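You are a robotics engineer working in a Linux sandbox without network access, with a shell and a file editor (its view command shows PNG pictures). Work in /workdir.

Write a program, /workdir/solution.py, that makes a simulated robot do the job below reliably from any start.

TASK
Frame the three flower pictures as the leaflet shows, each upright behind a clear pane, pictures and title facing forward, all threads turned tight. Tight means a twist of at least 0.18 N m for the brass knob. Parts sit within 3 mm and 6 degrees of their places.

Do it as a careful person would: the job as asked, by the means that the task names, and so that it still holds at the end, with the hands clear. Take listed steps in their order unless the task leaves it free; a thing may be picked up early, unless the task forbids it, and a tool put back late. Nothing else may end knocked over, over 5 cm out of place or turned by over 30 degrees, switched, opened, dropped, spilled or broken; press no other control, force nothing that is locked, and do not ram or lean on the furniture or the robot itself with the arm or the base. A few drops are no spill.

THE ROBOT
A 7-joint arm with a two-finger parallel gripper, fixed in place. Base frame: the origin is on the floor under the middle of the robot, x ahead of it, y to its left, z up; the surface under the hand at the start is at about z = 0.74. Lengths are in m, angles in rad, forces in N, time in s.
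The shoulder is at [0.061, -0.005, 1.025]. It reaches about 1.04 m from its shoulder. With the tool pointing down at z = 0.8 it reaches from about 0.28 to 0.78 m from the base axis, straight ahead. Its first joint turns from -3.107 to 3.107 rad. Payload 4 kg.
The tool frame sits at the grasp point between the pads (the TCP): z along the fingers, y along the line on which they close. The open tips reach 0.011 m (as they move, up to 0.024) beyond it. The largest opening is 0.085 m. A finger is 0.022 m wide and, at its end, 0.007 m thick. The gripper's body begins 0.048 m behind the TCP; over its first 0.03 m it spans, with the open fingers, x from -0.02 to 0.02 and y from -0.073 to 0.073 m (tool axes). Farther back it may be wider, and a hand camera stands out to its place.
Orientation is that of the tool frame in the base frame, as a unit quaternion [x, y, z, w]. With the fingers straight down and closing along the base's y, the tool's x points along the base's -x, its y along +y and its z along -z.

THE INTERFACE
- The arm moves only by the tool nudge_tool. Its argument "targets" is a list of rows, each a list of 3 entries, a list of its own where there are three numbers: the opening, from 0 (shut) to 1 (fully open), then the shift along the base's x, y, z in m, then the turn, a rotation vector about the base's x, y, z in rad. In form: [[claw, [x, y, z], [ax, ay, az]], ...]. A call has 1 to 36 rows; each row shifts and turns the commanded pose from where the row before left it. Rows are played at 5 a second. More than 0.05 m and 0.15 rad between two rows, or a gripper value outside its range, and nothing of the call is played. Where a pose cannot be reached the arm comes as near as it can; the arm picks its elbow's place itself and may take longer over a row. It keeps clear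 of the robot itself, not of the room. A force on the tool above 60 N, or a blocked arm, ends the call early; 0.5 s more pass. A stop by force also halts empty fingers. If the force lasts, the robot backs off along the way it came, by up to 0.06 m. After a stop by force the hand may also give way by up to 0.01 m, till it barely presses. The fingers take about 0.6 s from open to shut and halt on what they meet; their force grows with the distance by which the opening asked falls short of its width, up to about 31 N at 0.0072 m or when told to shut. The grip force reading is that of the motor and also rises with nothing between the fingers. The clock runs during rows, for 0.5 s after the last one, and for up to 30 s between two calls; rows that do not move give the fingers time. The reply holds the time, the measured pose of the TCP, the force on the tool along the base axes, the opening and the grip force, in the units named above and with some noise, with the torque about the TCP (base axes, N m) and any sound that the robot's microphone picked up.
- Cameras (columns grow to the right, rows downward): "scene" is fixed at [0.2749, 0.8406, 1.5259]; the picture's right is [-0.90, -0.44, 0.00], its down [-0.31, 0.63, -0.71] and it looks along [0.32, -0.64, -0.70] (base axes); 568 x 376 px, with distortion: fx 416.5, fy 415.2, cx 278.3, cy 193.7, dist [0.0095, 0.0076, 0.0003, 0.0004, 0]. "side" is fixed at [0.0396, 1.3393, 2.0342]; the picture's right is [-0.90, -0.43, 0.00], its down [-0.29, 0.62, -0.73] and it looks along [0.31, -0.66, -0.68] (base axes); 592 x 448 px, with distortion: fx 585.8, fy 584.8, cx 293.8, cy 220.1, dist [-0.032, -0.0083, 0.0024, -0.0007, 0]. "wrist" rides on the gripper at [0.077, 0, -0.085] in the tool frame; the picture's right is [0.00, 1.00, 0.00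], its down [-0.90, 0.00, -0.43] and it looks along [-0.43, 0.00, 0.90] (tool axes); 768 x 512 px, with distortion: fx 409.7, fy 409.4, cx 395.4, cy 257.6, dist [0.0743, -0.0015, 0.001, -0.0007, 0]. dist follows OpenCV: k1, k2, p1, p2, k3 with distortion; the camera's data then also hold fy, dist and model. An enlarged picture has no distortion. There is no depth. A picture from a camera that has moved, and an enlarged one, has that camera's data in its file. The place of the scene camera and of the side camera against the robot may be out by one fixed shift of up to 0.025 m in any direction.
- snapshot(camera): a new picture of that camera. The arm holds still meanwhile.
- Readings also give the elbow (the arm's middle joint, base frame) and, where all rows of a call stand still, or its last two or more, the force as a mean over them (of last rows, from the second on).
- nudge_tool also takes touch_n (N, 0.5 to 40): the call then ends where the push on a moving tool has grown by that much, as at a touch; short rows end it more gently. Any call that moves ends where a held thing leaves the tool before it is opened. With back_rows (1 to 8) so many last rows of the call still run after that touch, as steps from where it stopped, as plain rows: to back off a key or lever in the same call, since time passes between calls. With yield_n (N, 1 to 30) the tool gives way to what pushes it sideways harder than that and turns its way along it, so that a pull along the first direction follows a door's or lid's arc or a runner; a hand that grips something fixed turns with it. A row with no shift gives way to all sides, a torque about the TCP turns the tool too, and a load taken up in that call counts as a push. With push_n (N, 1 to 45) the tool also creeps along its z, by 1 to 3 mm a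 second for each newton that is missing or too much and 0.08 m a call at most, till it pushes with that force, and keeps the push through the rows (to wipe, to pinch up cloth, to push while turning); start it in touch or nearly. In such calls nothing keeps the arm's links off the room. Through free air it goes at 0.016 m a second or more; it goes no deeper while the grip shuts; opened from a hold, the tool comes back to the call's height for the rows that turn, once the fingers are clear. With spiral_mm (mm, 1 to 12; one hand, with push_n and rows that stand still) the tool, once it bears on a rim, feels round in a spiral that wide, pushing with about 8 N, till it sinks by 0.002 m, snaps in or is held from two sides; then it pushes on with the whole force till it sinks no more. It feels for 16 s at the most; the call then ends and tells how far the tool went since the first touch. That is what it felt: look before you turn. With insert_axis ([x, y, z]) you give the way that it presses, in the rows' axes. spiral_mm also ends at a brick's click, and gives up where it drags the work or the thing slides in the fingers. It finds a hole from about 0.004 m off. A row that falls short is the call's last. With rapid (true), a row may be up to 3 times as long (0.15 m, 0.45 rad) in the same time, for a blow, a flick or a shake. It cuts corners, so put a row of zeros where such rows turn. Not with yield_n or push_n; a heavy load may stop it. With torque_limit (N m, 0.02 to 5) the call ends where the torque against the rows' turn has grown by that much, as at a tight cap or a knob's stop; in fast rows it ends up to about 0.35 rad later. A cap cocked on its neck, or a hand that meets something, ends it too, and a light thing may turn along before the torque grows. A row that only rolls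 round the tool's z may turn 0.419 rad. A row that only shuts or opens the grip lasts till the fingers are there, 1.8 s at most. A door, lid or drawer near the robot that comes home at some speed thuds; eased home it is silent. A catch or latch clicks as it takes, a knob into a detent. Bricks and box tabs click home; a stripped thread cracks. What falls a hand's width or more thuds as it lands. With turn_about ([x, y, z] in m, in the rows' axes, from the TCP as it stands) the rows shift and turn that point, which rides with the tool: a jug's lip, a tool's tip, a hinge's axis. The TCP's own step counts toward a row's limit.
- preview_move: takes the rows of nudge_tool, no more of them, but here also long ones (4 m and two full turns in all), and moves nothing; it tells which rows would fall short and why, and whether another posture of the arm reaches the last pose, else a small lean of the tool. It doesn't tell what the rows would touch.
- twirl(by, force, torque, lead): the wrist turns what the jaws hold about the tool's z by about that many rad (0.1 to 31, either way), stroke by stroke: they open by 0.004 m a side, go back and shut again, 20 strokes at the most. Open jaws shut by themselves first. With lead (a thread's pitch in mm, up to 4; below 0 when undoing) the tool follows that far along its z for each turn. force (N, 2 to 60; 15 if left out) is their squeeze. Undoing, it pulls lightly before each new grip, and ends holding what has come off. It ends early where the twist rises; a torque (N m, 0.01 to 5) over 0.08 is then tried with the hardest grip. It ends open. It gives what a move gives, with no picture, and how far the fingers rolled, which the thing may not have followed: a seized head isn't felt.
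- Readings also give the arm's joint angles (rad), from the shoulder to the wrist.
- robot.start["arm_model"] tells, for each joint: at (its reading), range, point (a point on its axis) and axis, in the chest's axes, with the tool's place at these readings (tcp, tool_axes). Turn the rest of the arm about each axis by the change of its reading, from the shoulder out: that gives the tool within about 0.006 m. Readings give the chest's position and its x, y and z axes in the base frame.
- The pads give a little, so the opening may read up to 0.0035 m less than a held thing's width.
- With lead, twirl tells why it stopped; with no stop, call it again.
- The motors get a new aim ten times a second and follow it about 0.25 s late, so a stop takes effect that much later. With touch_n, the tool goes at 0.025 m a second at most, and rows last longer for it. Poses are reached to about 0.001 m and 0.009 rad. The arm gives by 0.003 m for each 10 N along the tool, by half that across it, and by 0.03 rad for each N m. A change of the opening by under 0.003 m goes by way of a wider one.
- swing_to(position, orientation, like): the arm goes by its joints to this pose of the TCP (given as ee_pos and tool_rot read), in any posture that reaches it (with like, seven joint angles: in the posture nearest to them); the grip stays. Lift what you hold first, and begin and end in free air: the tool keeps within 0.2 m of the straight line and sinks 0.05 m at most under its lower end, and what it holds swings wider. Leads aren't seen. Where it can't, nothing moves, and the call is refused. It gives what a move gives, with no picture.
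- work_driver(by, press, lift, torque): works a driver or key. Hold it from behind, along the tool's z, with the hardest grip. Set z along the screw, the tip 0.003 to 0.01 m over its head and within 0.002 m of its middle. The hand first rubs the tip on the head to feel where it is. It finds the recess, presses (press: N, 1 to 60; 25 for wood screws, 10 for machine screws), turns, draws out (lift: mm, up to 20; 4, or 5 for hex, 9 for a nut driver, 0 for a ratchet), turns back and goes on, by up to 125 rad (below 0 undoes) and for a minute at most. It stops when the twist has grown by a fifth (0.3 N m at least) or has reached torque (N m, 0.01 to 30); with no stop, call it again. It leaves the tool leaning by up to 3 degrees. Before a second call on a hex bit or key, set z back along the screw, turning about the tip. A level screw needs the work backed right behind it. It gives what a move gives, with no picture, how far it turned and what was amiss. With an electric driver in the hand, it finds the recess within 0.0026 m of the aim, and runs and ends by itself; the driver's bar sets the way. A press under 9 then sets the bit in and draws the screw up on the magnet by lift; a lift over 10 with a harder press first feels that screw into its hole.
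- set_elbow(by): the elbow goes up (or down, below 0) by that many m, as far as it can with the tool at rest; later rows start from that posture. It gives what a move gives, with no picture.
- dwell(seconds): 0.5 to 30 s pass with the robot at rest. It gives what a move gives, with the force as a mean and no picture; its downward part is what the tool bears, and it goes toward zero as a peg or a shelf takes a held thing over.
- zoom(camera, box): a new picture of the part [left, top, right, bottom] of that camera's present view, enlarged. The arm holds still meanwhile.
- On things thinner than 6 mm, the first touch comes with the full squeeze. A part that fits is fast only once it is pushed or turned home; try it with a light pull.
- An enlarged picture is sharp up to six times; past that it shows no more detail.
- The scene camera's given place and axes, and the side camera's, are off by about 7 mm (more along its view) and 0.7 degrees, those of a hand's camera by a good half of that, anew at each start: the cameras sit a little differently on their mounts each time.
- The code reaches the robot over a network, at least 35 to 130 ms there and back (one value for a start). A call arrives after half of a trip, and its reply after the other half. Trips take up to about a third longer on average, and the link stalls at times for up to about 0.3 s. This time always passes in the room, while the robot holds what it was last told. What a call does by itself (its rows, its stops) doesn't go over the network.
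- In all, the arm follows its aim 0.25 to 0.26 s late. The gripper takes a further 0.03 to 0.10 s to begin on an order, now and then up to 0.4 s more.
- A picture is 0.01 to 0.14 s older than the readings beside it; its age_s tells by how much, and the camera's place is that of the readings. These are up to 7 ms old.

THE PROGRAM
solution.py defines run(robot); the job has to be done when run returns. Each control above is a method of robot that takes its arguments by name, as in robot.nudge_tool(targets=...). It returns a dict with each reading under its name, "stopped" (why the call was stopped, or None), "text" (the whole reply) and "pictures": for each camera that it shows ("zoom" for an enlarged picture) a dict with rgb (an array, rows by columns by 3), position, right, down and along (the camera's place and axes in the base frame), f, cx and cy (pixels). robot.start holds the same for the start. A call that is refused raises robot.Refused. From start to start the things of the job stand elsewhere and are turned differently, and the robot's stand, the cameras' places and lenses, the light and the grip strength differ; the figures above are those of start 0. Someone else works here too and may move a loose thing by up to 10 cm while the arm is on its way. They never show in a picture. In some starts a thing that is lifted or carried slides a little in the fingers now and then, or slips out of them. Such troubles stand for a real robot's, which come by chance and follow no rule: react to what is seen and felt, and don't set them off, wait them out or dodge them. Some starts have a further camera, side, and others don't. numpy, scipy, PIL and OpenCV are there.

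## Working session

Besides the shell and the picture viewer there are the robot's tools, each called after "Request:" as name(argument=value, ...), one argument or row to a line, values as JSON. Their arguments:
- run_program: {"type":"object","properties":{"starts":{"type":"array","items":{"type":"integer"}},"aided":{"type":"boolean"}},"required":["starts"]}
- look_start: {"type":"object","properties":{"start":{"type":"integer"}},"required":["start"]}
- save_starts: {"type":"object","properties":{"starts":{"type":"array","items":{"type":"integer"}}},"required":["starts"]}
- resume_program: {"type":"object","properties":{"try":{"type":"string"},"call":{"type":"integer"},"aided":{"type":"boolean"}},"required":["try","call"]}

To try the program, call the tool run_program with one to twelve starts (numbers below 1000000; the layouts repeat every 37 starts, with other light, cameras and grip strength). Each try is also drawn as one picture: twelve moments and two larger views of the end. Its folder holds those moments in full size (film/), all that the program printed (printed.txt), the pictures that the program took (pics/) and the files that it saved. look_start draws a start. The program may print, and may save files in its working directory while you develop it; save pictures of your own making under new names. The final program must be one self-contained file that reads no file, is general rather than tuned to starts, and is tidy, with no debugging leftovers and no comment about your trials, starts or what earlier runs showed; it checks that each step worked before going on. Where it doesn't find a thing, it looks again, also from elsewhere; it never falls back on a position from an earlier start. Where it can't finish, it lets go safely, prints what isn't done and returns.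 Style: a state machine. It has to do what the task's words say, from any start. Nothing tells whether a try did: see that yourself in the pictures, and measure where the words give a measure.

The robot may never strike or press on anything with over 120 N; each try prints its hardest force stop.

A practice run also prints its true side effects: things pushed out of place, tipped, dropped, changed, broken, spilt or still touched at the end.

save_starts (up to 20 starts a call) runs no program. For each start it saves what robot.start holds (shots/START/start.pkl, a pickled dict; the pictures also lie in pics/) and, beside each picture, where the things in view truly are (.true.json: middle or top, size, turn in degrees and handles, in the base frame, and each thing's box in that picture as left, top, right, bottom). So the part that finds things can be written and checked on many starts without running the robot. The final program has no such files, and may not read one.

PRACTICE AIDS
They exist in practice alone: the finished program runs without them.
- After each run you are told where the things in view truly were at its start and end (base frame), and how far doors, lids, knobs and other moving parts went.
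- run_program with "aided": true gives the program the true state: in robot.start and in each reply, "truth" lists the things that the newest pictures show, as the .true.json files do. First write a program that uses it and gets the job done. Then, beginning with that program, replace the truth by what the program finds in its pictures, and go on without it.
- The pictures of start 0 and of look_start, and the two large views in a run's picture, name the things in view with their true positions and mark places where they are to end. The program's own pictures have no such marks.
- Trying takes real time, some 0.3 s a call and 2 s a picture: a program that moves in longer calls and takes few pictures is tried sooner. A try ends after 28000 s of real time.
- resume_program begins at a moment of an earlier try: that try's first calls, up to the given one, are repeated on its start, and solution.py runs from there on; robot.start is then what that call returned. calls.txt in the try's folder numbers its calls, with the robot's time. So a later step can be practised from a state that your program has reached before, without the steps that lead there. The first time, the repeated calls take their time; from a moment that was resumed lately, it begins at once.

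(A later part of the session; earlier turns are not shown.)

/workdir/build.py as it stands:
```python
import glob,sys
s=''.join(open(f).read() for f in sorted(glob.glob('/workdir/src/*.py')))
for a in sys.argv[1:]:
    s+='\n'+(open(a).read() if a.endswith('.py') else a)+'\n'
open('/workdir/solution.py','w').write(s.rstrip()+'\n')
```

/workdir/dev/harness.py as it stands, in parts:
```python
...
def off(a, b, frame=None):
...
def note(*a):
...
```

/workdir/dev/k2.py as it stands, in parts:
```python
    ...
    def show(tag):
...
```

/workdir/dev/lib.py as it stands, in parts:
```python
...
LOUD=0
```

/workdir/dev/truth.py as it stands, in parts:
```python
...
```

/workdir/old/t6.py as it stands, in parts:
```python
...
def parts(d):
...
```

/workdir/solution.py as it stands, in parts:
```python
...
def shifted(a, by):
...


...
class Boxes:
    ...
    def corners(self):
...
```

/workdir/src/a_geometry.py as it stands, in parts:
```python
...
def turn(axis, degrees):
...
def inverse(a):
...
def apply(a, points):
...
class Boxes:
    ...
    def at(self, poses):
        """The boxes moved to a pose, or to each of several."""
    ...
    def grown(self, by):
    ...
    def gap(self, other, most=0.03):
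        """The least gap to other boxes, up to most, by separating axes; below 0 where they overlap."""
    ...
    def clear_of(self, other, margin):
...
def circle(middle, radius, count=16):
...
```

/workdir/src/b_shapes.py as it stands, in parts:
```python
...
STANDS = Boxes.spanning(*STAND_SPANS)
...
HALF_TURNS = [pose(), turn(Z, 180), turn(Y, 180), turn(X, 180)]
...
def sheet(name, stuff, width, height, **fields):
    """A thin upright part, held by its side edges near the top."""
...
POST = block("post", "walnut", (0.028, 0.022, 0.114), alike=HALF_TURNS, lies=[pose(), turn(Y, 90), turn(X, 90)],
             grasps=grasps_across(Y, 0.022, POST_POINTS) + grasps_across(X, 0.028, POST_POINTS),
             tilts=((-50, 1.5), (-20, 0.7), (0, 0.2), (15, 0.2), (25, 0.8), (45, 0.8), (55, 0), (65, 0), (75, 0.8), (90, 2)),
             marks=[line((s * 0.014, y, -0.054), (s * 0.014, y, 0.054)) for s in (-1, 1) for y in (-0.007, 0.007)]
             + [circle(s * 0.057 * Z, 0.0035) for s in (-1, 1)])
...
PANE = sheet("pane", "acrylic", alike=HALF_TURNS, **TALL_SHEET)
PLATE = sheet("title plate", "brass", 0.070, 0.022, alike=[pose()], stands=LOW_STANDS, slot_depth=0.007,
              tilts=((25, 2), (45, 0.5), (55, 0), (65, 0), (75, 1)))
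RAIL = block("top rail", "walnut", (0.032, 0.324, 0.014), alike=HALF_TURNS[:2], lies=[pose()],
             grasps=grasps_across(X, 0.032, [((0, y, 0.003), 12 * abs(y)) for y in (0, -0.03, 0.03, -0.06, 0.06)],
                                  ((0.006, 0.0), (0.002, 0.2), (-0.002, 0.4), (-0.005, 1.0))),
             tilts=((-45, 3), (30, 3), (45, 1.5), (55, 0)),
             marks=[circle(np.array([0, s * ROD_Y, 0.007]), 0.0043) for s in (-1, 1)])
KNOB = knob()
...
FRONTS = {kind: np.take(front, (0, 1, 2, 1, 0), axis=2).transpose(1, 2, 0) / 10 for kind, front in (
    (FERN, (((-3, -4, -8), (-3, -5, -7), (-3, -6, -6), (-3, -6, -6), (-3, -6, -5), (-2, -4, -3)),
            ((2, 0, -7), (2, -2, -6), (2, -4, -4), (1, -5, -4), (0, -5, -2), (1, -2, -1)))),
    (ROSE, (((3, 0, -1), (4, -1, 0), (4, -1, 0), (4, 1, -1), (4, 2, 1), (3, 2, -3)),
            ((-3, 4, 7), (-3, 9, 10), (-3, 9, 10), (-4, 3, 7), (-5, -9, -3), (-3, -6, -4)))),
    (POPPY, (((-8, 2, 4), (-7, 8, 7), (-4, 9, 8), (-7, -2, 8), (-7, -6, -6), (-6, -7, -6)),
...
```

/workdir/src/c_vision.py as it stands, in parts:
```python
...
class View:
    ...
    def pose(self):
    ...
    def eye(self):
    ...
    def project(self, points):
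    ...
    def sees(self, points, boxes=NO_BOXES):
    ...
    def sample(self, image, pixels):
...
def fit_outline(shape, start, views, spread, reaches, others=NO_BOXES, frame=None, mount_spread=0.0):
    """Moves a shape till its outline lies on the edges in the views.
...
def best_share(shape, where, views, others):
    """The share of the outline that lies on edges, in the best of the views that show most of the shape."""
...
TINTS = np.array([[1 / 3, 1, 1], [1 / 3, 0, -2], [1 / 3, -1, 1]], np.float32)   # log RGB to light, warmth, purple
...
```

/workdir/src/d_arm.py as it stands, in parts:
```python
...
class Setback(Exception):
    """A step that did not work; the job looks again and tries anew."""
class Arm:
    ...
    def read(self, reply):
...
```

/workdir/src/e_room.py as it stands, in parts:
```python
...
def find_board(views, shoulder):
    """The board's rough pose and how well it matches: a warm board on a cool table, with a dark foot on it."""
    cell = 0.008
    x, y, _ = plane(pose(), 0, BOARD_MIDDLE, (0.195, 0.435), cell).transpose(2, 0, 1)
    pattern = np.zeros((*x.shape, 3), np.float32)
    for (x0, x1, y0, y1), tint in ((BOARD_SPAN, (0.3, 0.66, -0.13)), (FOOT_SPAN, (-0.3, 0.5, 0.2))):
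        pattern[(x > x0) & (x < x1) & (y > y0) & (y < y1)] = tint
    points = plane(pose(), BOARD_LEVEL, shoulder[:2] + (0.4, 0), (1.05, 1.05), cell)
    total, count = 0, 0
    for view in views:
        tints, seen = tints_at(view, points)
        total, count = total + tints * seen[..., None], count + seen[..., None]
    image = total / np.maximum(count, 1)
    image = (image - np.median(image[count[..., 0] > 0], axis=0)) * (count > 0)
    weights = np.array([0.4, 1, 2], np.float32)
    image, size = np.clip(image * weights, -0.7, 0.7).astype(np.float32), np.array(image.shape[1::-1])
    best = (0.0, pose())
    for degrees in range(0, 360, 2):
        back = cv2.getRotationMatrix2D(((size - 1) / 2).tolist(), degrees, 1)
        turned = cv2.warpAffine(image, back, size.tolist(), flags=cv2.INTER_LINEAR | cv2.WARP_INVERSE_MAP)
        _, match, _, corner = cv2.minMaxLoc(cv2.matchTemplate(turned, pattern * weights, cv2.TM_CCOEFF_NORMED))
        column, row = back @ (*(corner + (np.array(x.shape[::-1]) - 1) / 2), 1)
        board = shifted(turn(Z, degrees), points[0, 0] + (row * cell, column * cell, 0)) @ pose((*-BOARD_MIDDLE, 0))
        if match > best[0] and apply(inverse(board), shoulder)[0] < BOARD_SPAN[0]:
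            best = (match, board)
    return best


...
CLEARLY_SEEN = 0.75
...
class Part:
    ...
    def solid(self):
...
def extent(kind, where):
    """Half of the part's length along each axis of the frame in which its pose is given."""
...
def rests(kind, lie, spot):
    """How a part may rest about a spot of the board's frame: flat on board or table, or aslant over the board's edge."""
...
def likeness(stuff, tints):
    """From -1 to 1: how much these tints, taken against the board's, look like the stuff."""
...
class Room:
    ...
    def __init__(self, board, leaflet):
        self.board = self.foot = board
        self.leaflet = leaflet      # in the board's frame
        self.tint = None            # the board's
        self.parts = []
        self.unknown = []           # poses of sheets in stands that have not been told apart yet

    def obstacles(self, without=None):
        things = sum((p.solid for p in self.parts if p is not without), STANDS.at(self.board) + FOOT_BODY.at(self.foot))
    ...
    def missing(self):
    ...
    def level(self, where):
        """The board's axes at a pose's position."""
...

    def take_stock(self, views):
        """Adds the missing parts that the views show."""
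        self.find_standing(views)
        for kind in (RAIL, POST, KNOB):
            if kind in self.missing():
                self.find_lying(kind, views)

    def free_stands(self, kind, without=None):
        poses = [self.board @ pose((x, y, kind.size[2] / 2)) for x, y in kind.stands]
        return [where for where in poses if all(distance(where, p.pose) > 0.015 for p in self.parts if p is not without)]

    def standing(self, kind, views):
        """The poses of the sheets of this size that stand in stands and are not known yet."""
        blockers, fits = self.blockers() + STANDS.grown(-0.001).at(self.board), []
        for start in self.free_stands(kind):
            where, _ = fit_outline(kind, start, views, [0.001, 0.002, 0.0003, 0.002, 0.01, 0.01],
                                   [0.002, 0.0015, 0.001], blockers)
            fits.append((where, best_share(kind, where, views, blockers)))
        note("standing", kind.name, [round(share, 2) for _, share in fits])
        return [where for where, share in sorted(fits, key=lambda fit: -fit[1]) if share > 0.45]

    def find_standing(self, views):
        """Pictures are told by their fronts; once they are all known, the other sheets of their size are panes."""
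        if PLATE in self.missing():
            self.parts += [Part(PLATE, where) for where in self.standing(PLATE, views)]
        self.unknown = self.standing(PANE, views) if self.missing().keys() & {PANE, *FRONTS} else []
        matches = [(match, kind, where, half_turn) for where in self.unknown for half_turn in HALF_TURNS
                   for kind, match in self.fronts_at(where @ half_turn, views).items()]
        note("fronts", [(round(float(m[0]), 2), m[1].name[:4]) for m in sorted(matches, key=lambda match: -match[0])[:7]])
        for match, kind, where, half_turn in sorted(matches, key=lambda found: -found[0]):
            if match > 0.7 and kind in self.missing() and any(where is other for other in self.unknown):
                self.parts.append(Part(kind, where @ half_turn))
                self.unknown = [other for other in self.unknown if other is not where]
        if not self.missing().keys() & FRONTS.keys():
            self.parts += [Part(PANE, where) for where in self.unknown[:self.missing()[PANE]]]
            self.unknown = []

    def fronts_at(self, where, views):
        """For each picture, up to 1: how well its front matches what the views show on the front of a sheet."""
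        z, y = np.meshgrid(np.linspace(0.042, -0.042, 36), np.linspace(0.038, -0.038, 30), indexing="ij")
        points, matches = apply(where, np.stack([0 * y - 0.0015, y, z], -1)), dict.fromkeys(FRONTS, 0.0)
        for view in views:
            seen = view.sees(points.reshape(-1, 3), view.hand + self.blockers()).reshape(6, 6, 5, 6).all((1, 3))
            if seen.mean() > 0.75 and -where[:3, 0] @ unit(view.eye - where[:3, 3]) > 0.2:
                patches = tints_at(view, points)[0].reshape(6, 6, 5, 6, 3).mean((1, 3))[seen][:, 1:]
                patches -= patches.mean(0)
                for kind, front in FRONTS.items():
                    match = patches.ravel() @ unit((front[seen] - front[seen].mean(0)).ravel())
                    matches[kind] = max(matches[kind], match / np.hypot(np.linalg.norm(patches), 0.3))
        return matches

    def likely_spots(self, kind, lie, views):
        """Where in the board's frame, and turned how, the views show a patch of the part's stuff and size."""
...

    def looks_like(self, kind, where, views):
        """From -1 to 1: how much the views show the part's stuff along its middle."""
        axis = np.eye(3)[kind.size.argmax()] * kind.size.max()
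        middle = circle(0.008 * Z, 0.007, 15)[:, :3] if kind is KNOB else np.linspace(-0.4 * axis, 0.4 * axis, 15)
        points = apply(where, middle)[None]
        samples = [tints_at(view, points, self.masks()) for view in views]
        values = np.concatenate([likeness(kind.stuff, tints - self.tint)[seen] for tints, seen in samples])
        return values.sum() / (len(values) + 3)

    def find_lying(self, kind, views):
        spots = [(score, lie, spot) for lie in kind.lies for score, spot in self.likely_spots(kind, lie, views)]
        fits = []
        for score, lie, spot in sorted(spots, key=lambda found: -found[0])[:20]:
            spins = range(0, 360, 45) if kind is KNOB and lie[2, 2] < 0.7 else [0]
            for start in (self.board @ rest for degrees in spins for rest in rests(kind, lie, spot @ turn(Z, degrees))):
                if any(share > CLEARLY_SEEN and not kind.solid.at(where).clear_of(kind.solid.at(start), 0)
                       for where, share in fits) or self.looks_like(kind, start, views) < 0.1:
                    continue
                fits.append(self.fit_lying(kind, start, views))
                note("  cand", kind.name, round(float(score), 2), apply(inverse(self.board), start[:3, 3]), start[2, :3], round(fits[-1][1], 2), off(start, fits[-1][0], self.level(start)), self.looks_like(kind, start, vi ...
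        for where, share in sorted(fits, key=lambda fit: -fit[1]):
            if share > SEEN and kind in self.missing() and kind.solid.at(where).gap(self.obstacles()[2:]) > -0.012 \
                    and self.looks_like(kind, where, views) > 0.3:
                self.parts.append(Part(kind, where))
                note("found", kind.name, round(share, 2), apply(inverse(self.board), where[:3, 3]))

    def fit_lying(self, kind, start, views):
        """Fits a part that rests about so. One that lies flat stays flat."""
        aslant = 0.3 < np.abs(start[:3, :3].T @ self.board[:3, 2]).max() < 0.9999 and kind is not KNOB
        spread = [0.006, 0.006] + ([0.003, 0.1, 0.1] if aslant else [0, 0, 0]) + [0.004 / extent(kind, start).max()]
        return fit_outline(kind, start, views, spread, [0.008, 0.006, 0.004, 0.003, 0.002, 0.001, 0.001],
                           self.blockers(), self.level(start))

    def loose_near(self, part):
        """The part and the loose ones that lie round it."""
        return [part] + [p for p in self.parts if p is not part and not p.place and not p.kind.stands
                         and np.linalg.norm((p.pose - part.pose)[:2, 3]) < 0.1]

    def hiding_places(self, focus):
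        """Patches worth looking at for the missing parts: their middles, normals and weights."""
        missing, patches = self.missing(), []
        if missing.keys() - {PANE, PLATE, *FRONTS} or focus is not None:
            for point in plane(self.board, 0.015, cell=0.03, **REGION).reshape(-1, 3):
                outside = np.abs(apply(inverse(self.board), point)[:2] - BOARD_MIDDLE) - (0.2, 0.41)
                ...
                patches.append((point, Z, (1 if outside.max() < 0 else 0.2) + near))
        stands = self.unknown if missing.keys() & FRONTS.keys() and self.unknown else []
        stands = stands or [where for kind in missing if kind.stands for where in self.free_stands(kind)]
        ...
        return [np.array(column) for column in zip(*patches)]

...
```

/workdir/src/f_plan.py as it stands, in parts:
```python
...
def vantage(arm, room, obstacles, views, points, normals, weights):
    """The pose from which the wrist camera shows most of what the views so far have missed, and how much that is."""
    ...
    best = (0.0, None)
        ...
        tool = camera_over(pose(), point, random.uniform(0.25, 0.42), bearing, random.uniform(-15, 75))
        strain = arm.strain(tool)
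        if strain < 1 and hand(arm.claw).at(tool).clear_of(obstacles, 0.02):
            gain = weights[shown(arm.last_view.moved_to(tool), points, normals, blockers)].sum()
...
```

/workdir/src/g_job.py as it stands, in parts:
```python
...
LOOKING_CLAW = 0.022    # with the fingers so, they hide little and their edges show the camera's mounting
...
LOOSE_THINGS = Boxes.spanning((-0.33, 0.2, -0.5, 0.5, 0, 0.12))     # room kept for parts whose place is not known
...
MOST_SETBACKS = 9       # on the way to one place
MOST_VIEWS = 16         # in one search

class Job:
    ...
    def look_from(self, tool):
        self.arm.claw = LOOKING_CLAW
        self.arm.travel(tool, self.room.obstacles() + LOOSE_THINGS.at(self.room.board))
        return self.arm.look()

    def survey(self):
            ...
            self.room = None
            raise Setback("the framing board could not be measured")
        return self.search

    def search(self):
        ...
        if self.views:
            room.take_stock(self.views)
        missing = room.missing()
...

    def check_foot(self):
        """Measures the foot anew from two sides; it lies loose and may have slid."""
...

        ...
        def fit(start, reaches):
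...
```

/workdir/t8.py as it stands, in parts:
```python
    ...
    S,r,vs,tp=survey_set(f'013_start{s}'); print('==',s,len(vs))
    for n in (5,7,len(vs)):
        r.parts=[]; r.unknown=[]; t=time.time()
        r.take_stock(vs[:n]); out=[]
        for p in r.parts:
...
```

```bash
cd /workdir && cat > dev/ed.py <<'E'
def sub(f,a,b):
    f='/workdir/'+f; s=open(f).read(); assert s.count(a)==1,(f,s.count(a),a[:80]); open(f,'w').write(s.replace(a,b))
def between(f,a,b,new):
    f='/workdir/'+f; s=open(f).read(); assert s.count(a)==1,(f,s.count(a),a); i=s.index(a); j=s.index(b,i+1) if b else len(s); open(f,'w').write(s[:i]+new+s[j:])
E
python - <<'E'
exec(open('/workdir/dev/ed.py').read())
f='src/e_room.py'
between(f,"    def take_stock","    def free_stands",'''    def take_stock(self, views, least_share):
        """Adds the missing parts that the views show."""
        self.find_standing(views)
        for kind in (RAIL, POST, KNOB):
            if kind in self.missing():
                self.find_lying(kind, views, least_share)

''')
between(f,"    def standing(self","    def fronts_at",'''    def standing(self, kind, views):
        """For each stand that is not known to be taken: the pose of such a sheet in it, and whether one shows there."""
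        blockers = self.blockers() + STANDS.grown(-0.001).at(self.board)
        poses = [fit_outline(kind, start, views, [0.001, 0.002, 0.0003, 0.002, 0.01, 0.01], [0.002, 0.0015, 0.001], blockers)[0]
                 for start in self.free_stands(kind)]
        fits = sorted(((best_share(kind, where, views, blockers), where) for where in poses), key=lambda fit: -fit[0])
        note("standing", kind.name, [round(share, 2) for share, _ in fits])
        return [(where, share > 0.45) for share, where in fits]

    def find_standing(self, views):
        """Pictures are told by their fronts; once they are all known, the other sheets of their size are panes."""
        if PLATE in self.missing():
            self.parts += [Part(PLATE, where) for where, shows in self.standing(PLATE, views) if shows]
        sheets = self.standing(PANE, views) if self.missing().keys() & {PANE, *FRONTS} else []
        matches = [(match, kind, where, half_turn) for where, _ in sheets for half_turn in HALF_TURNS
                   for kind, match in self.fronts_at(where @ half_turn, views).items()]
        note("fronts", [(round(float(m[0]), 2), m[1].name[:4]) for m in sorted(matches, key=lambda match: -match[0])[:7]])
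        for match, kind, where, half_turn in sorted(matches, key=lambda found: -found[0]):
            if match > 0.8 and kind in self.missing():
                self.parts.append(Part(kind, where @ half_turn))
                sheets = [sheet for sheet in sheets if sheet[0] is not where]
        self.unknown = [where for where, shows in sheets if shows]
        if not self.missing().keys() & FRONTS.keys():
            self.parts += [Part(PANE, where) for where in self.unknown[:self.missing()[PANE]]]
            self.unknown = []

''')
sub(f,"if seen.mean() > 0.75 and","if seen.mean() > 0.6 and")
between(f,"    def looks_like","    def loose_near",'''    def looks_like(self, kind, where, views):
        """From -1 to 1: how much the views show the part's stuff along its middle."""
        axis = np.eye(3)[kind.size.argmax()] * kind.size.max()
        middle = circle(0.008 * Z, 0.007, 15)[:, :3] if kind is KNOB else np.linspace(-0.4 * axis, 0.4 * axis, 15)
        points, masks, values = apply(where, middle), self.masks(), []
        for view in views:
            tints = view.sample(view.log, view.project(points)[None])[0] @ TINTS
            values += list(likeness(kind.stuff, tints - self.tint)[view.sees(points, masks + view.hand)])
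        return sum(values) / (len(values) + 3)

    def find_lying(self, kind, views, least_share):
        spots = [(score, lie, spot) for lie in kind.lies for score, spot in self.likely_spots(kind, lie, views)]
        fits = []
        for score, lie, spot in sorted(spots, key=lambda found: -found[0])[:20]:
            spins = range(0, 360, 45) if kind is KNOB and lie[2, 2] < 0.7 else [0]
            for start in (self.board @ rest for degrees in spins for rest in rests(kind, lie, spot @ turn(Z, degrees))):
                if any(share > CLEARLY_SEEN and not kind.solid.at(where).clear_of(kind.solid.at(start), 0)
                       for where, share in fits) or self.looks_like(kind, start, views) < 0.1:
                    continue
                fits.append(self.fit_lying(kind, start, views, [0.008, 0.006, 0.004, 0.003, 0.002, 0.001]))
                note("  cand", kind.name, round(float(score), 2), apply(inverse(self.board), start[:3, 3]), start[2, :3], round(fits[-1][1], 2), off(start, fits[-1][0], self.level(start)), self.looks_like(kind, start, views), self.looks_like(kind, fits[-1][0], views)) if LOUD else 0
        for where, share in sorted(fits, key=lambda fit: -fit[1]):
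            if share > 0.4 and kind in self.missing() and kind.solid.at(where).gap(self.obstacles()[2:]) > -0.012 \\
                    and self.looks_like(kind, where, views) > 0.3:
                where, share = self.fit_lying(kind, where, views, [0.002, 0.001, 0.001])
                share = (share + best_share(kind, where, views, self.blockers())) / 2
                note("found" if share > least_share else "weak", kind.name, round(share, 2), apply(inverse(self.board), where[:3, 3]))
                if share > least_share:
                    self.parts.append(Part(kind, where))

    def fit_lying(self, kind, start, views, reaches):
        """Fits a part that rests about so. One that lies flat stays flat."""
        aslant = 0.3 < np.abs(start[:3, :3].T @ self.board[:3, 2]).max() < 0.9999 and kind is not KNOB
        spread = [0.006, 0.006] + ([0.003, 0.1, 0.1] if aslant else [0, 0, 0]) + [0.004 / extent(kind, start).max()]
        return fit_outline(kind, start, views, spread, reaches, self.blockers(), self.level(start))

''')
f='src/g_job.py'
sub(f,"room.take_stock(self.views)","room.take_stock(self.views, 0.68 if len(self.views) < MOST_VIEWS / 2 else 0.5)")
sub(f,"MOST_VIEWS = 16 ","MOST_VIEWS = 24 ")
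between(f,"        arm.claw = LOOKING_CLAW\n        gain, tool","    def check_foot",'''        note(self.reason)
        if len(self.views) >= MOST_VIEWS:
            return self.give_up
        self.scout(2)
        return self.search

    def scout(self, count):
        """Takes more views, of the places that those at hand show least."""
        arm, room = self.arm, self.room
        arm.claw = LOOKING_CLAW
        for _ in range(count):
            gain, tool = vantage(arm, room, room.obstacles() + LOOSE_THINGS.at(room.board), self.views,
                                 *room.hiding_places(self.focus))
            if tool is None:
                raise Setback("there is no place to look from")
            self.views.append(self.look_from(tool))

''')
sub(f,'''            raise Setback("the framing board could not be measured")
''','''            raise Setback("the framing board could not be measured")
        self.scout(3)
''')
sub('src/f_plan.py','''        strain = arm.strain(tool)
        if strain < 1''','''        tool = tool @ pose(-random.uniform(0, 0.1) * X)
        strain = arm.strain(tool)
        if strain < 1''')
sub('src/f_plan.py','''    return best
''','''    return best
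''')
E
sed -i 's/r.take_stock(vs\[:n\]);/r.take_stock(vs[:n],.68); r.find_standing(vs[:n]);/; s/for n in (5,7,len(vs))/for n in (5,8,len(vs))/' t8.py
export OMP_NUM_THREADS=1 OPENBLAS_NUM_THREADS=1; (python t8.py 2 4 5 12 > /tmp/a.txt & python t8.py 15 17 18 19 > /tmp/b.txt; wait); cat /tmp/a.txt /tmp/b.txt
```

```text
== 2 11
5 8s post 1.0 0.82/0.81; knob 1.1 0.80/0.80 MISSING {'post': 3, 'fern picture': 1, 'rose picture': 1, 'pane': 3, 'top rail': 1, 'knob': 1}
8 10s rail 0.9 0.81/0.96; post 1.0 0.81/0.82; post 1.0 0.80/0.93; post 1.0 0.69/0.86; post 1.0 0.68/0.84; knob 1.1 0.80/0.89; knob 0.9 0.74/0.82 MISSING {}
11 14s rail 0.9 0.84/0.96; post 1.3 0.76/0.88; post 0.9 0.68/0.75; post 0.9 0.68/0.87; post 1.0 0.66/0.84; knob 1.0 0.75/0.88; knob 0.9 0.74/0.82 MISSING {}
== 4 7
5 7s rail 1.1 0.78/0.72; post 1.2 0.78/0.78; knob 1.2 0.81/0.86; knob 1.1 0.67/0.79 MISSING {'post': 3, 'fern picture': 1, 'rose picture': 1, 'pane': 3}
8 12s rail 1.1 0.73/0.73; post 1.1 0.86/0.92; knob 1.2 0.75/0.87; knob 1.1 0.73/0.88 MISSING {'post': 3}
7 10s rail 1.1 0.73/0.73; post 1.1 0.86/0.92; knob 1.2 0.75/0.87; knob 1.1 0.73/0.88 MISSING {'post': 3}
== 5 11
5 10s rail 1.4 0.72/0.66; post 1.4 0.75/0.78; knob 1.3 0.71/0.78; knob 1.5 0.74/0.83 MISSING {'post': 3, 'fern picture': 1, 'rose picture': 1, 'pane': 3}
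8 16s rail 1.4 0.74/0.80; post 1.5 0.84/0.86; post 1.6 0.79/0.86; post 1.4 0.78/0.97; post 1.4 0.68/0.76; knob 1.3 0.67/0.78; knob 1.4 0.69/0.75 MISSING {}
11 14s rail 1.4 0.78/0.82; post 1.5 0.84/0.86; post 1.6 0.79/0.86; post 1.4 0.78/0.97; post 1.4 0.68/0.76; knob 1.3 0.67/0.78; knob 1.4 0.69/0.75 MISSING {}
== 12 11
5 8s rail 0.2 0.76/0.71; post 0.7 0.76/0.79 MISSING {'post': 3, 'fern picture': 1, 'rose picture': 1, 'pane': 3, 'knob': 2}
8 12s rail 0.3 0.78/0.89; post 0.6 0.78/0.80; post 0.6 0.72/0.74 MISSING {'post': 2, 'knob': 2}
11 14s rail 0.3 0.78/0.91; post 0.2 0.74/0.91; post 0.6 0.71/0.76; post 0.7 0.75/0.83 MISSING {'post': 1, 'knob': 2}
== 15 11
5 8s post 2.2 0.81/0.81; post 0.5 0.71/0.67; knob 0.6 0.82/0.82; knob 1.5 0.80/0.80 MISSING {'post': 2, 'fern picture': 1, 'rose picture': 1, 'pane': 3, 'top rail': 1}
8 14s rail 0.8 0.77/0.90; post 0.4 0.82/0.96; post 0.3 0.67/0.86; post 0.8 0.53/0.97; knob 0.6 0.69/0.75; knob 0.9 0.66/0.82 MISSING {'post': 1, 'fern picture': 1, 'pane': 3}
11 21s rail 0.7 0.77/0.93; post 0.8 0.71/0.70; post 0.4 0.74/0.96; post 0.4 0.70/0.84; post 0.5 0.51/0.96; knob 0.4 0.76/0.85; knob 0.6 0.66/0.88 MISSING {'fern picture': 1, 'pane': 3}
== 17 11
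5 7s post 1.0 0.80/0.93; knob 0.9 0.82/0.80 MISSING {'post': 3, 'fern picture': 1, 'rose picture': 1, 'pane': 3, 'top rail': 1, 'knob': 1}
8 8s rail 1.2 0.81/0.97; post 0.9 0.84/0.86; post 1.0 0.80/0.93; post 1.1 0.79/0.88; knob 0.9 0.90/0.94; knob 1.1 0.83/0.70 MISSING {'post': 1}
11 13s rail 1.2 0.80/0.98; post 1.0 0.80/0.88; post 1.1 0.80/0.87; post 1.0 0.76/0.78; knob 1.1 0.86/0.90; knob 0.9 0.86/0.94 MISSING {'post': 1}
== 18 11
5 11s post 0.8 0.84/0.90; post 1.2 0.78/0.78; knob 0.7 0.89/0.90; knob 0.6 0.74/0.75 MISSING {'post': 2, 'fern picture': 1, 'rose picture': 1, 'pane': 3, 'top rail': 1}
8 12s rail 0.9 0.82/0.89; post 0.5 0.82/0.92; post 0.4 0.81/0.83; post 0.3 0.81/0.82; post 0.5 0.77/0.92; knob 0.3 0.71/0.82; knob 0.7 0.71/0.76 MISSING {}
11 16s rail 0.8 0.87/0.95; post 0.4 0.85/0.91; post 0.3 0.81/0.98; post 0.4 0.75/0.81; post 0.5 0.70/0.92; knob 0.7 0.76/0.83; knob 0.3 0.71/0.82 MISSING {}
== 19 9
5 9s post 0.9 0.83/0.89; knob 0.9 0.91/0.90; knob 1.0 0.83/0.85 MISSING {'post': 3, 'fern picture': 1, 'rose picture': 1, 'pane': 3, 'top rail': 1}
8 9s rail 0.9 0.86/0.87; post 1.5 0.88/0.78; post 1.1 0.86/0.91; post 1.5 0.77/0.79; knob 1.0 0.85/0.92; knob 1.0 0.78/0.85 MISSING {'post': 1}
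9 10s rail 0.9 0.86/0.87; post 1.5 0.88/0.78; post 1.1 0.83/0.85; post 1.5 0.77/0.79; knob 1.0 0.85/0.92; knob 1.1 0.80/0.87 MISSING {'post': 1}
```

```bash
cd /workdir && python - <<'E'
exec(open('/workdir/dev/ed.py').read())
f='src/e_room.py'
sub(f,'''                if share > least_share:
                    self.parts.append(Part(kind, where))
''','''                (self.parts if share > least_share else self.doubtful).append(Part(kind, where))
''')
sub(f,'''        self.find_standing(views)
        for kind''','''        self.doubtful = []
        self.find_standing(views)
        for kind''')
sub(f,'''have not been told apart yet
''','''have not been told apart yet
        self.doubtful = []          # parts that were not seen well enough
''')
sub(f,'''        stands = self.unknown if''','''        patches += [(corner, Z, 40) for part in self.doubtful if part.kind in missing
                    for corner in part.kind.solid.at(shifted(part.pose, 0.002 * Z)).corners().reshape(-1, 3)[:8]]
        stands = self.unknown if''')
E
python build.py dev/truth.py dev/harness.py dev/run2.py && python -c "import ast;ast.parse(open('solution.py').read())"; cat dev/fake.py
```

```text
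# kinematic stand-in robot: no physics, for catching plain bugs offline
class Fake:
    class Refused(Exception): pass
    def __init__(s,st,T):
        s.start=dict(st,truth=T); s.T=T; s.p=pose(st['ee_pos'],Rotation.from_quat(st['tool_rot']).as_matrix()); s.t=0; s.o=.085
    def reply(s,**k): return dict(dict(stopped=None,text='',time=s.t,ee_pos=s.p[:3,3].copy(),tool_rot=Rotation.from_matrix(s.p[:3,:3]).as_quat(),opening=s.o,grasp_force=0,wrist_force=[0,0,0],torque=[0,0,0],truth=s.T,elbow=[0,0,1.4]),**{'joint angles':[0]*7},**k)
    def nudge_tool(s,targets,**k):
        assert len(targets)<=36
        for c,d,w in targets:
            assert np.linalg.norm(d)<=.05 and np.linalg.norm(w)<=.42
            s.p=pose(s.p[:3,3]+d,rotation_of(w)@s.p[:3,:3]); s.o=c*.085; s.t+=.2
        s.t+=.6; return s.reply()
    def preview_move(s,targets): return dict(text='every row is in reach')
    def swing_to(s,position,orientation,like): s.p=pose(position,Rotation.from_quat(orientation).as_matrix()); s.t+=8; return s.reply()
    def snapshot(s,camera):
        c=s.p@CAMERA; return s.reply(pictures={camera:dict(s.start['pictures']['wrist'],rgb=np.zeros((512,768,3),np.uint8),position=c[:3,3],right=c[:3,0],down=c[:3,1],along=c[:3,2])})
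```

Request:
run_program(
  starts=[1,5,16],
  aided=true,
)

```text
start 1: the program ran to its end; ended at 452 s after 237 calls; force stops 0; side effects: none; picture: runs/014_start1/film.png
truly, at the start (base frame, m): grooved post middle [0.305, -0.207, 0.766], turned -135.0 degrees; grooved post middle [0.267, -0.245, 0.766], turned -135.0 degrees; grooved post middle [0.228, -0.284, 0.766], turned -135.0 degrees; grooved post middle [0.189, -0.323, 0.766], turned -135.0 degrees; fern picture middle [0.75, 0.12, 0.808], turned -135.0 degrees; acrylic pane middle [0.325, -0.347, 0.808], turned -135.0 degrees; rose picture middle [0.622, 0.148, 0.808], turned -135.0 degrees; acrylic pane middle [0.364, -0.385, 0.808], turned -135.0 degrees; poppy picture middle [0.771, -0.014, 0.808], turned -135.0 degrees; acrylic pane middle [0.403, -0.424, 0.808], turned -135.0 degrees; top rail middle [0.655, -0.219, 0.759], turned -123.0 degrees; title plate middle [0.502, 0.028, 0.763], turned -135.0 degrees; brass knob middle [0.172, -0.202, 0.755], turned 154.0 degrees; brass knob middle [0.346, -0.176, 0.767], turned -9.0 degrees; frame foot middle [0.553, -0.164, 0.831], turned -135.0 degrees; framing board middle [0.516, -0.127, 0.753], turned -135.0 degrees
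truly, at the end (base frame, m): grooved post middle [0.66, -0.068, 0.829], turned -135.0 degrees; grooved post middle [0.524, -0.204, 0.829], turned -135.0 degrees; grooved post middle [0.456, -0.272, 0.829], turned -135.0 degrees; grooved post middle [0.592, -0.136, 0.829], turned -135.0 degrees; fern picture middle [0.63, -0.107, 0.828], turned -135.0 degrees; acrylic pane middle [0.325, -0.347, 0.808], turned -135.0 degrees; rose picture middle [0.622, 0.148, 0.808], turned -135.0 degrees; acrylic pane middle [0.364, -0.385, 0.808], turned -135.0 degrees; poppy picture middle [0.771, -0.014, 0.808], turned -135.0 degrees; acrylic pane middle [0.403, -0.424, 0.808], turned -135.0 degrees; top rail middle [0.655, -0.219, 0.759], turned -123.0 degrees; title plate middle [0.502, 0.028, 0.763], turned -135.0 degrees; brass knob middle [0.172, -0.202, 0.755], turned 154.0 degrees; brass knob middle [0.346, -0.176, 0.767], turned -9.0 degrees; frame foot middle [0.553, -0.164, 0.831], turned -135.0 degrees; framing board middle [0.516, -0.127, 0.753], turned -135.0 degrees
Stopped: there is no way for the arm

start 5: the program ran to its end; ended at 611 s after 390 calls; force stops 8, the hardest at 94 N; side effects: tf rail is still touched; tf knob1 is still touched; picture: runs/014_start5/film.png
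truly, at the start (base frame, m): grooved post middle [0.562, 0.02, 0.766], turned -90.0 degrees; grooved post middle [0.562, -0.035, 0.766], turned -90.0 degrees; grooved post middle [0.562, -0.09, 0.766], turned -90.0 degrees; grooved post middle [0.562, -0.145, 0.766], turned -90.0 degrees; fern picture middle [0.645, 0.565, 0.808], turned -90.0 degrees; acrylic pane middle [0.675, -0.065, 0.808], turned -90.0 degrees; rose picture middle [0.535, 0.495, 0.808], turned -90.0 degrees; acrylic pane middle [0.73, -0.065, 0.808], turned -90.0 degrees; poppy picture middle [0.755, 0.485, 0.808], turned -90.0 degrees; acrylic pane middle [0.785, -0.065, 0.808], turned -90.0 degrees; top rail middle [0.61, 0.225, 0.759], turned -90.0 degrees; title plate middle [0.535, 0.325, 0.763], turned -90.0 degrees; brass knob middle [0.7, 0.008, 0.767], turned 128.0 degrees; brass knob middle [0.517, 0.236, 0.767], turned -112.0 degrees; framing board middle [0.655, 0.225, 0.753], turned -90.0 degrees; frame foot middle [0.707, 0.225, 0.831], turned -90.0 degrees
truly, at the end (base frame, m): grooved post middle [0.691, 0.124, 0.829], turned -72.0 degrees; grooved post middle [0.663, 0.216, 0.829], turned 106.0 degrees; grooved post middle [0.634, 0.308, 0.829], turned 107.0 degrees; grooved post middle [0.605, 0.4, 0.829], turned 108.0 degrees; fern picture middle [0.626, 0.355, 0.829], turned -73.0 degrees; acrylic pane middle [0.67, 0.167, 0.828], turned -73.0 degrees; rose picture middle [0.655, 0.263, 0.829], turned -73.0 degrees; acrylic pane middle [0.613, 0.351, 0.828], turned -73.0 degrees; poppy picture middle [0.683, 0.171, 0.829], turned -72.0 degrees; acrylic pane middle [0.642, 0.259, 0.828], turned -73.0 degrees; top rail middle [0.647, 0.261, 0.893], turned -73.0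 degrees; title plate middle [0.535, 0.325, 0.763], turned -90.0 degrees; brass knob middle [0.7, 0.008, 0.767], turned 128.0 degrees; brass knob middle [0.604, 0.399, 0.921], turned -146.0 degrees; frame foot middle [0.641, 0.26, 0.831], turned -73.0 degrees; framing board middle [0.655, 0.225, 0.753], turned -90.0 degrees
Stopped: the arm did not get there (stopped in row 5: the force on the tool passed its limit at 90 N (the readings are from after the stop); the commanded pose is now the measured one)

start 16: the program ran to its end; ended at 711 s after 390 calls; force stops 0; side effects: none; picture: runs/014_start16/film.png
truly, at the start (base frame, m): grooved post middle [0.412, 0.07, 0.766], turned -90.0 degrees; grooved post middle [0.412, 0.015, 0.766], turned -90.0 degrees; grooved post middle [0.412, -0.04, 0.766], turned -90.0 degrees; grooved post middle [0.412, -0.095, 0.766], turned -90.0 degrees; fern picture middle [0.495, 0.615, 0.808], turned -90.0 degrees; acrylic pane middle [0.525, -0.015, 0.808], turned -90.0 degrees; rose picture middle [0.385, 0.545, 0.808], turned -90.0 degrees; acrylic pane middle [0.58, -0.015, 0.808], turned -90.0 degrees; poppy picture middle [0.605, 0.535, 0.808], turned -90.0 degrees; acrylic pane middle [0.635, -0.015, 0.808], turned -90.0 degrees; top rail middle [0.685, 0.301, 0.755], turned -89.0 degrees; title plate middle [0.385, 0.375, 0.763], turned -90.0 degrees; brass knob middle [0.481, 0.32, 0.767], turned -158.0 degrees; brass knob middle [0.39, 0.301, 0.767], turned 32.0 degrees; framing board middle [0.505, 0.275, 0.753], turned -90.0 degrees; frame foot middle [0.557, 0.275, 0.831], turned -90.0 degrees
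truly, at the end (base frame, m): grooved post middle [0.565, 0.323, 0.829], turned -89.0 degrees; grooved post middle [0.565, 0.131, 0.829], turned -91.0 degrees; grooved post middle [0.565, 0.227, 0.829], turned -89.0 degrees; grooved post middle [0.565, 0.42, 0.829], turned -88.0 degrees; fern picture middle [0.571, 0.372, 0.828], turned -90.0 degrees; acrylic pane middle [0.558, 0.371, 0.828], turned -90.0 degrees; rose picture middle [0.572, 0.276, 0.828], turned -90.0 degrees; acrylic pane middle [0.558, 0.275, 0.828], turned -90.0 degrees; poppy picture middle [0.572, 0.179, 0.828], turned -90.0 degrees; acrylic pane middle [0.559, 0.179, 0.828], turned -90.0 degrees; top rail middle [0.685, 0.301, 0.754], turned -89.0 degrees; title plate middle [0.385, 0.375, 0.763], turned -90.0 degrees; brass knob middle [0.481, 0.32, 0.767], turned -158.0 degrees; brass knob middle [0.39, 0.301, 0.767], turned 32.0 degrees; frame foot middle [0.557, 0.275, 0.831], turned -90.0 degrees; framing board middle [0.505, 0.275, 0.753], turned -90.0 degrees
Stopped: there is no way to take the top rail
```

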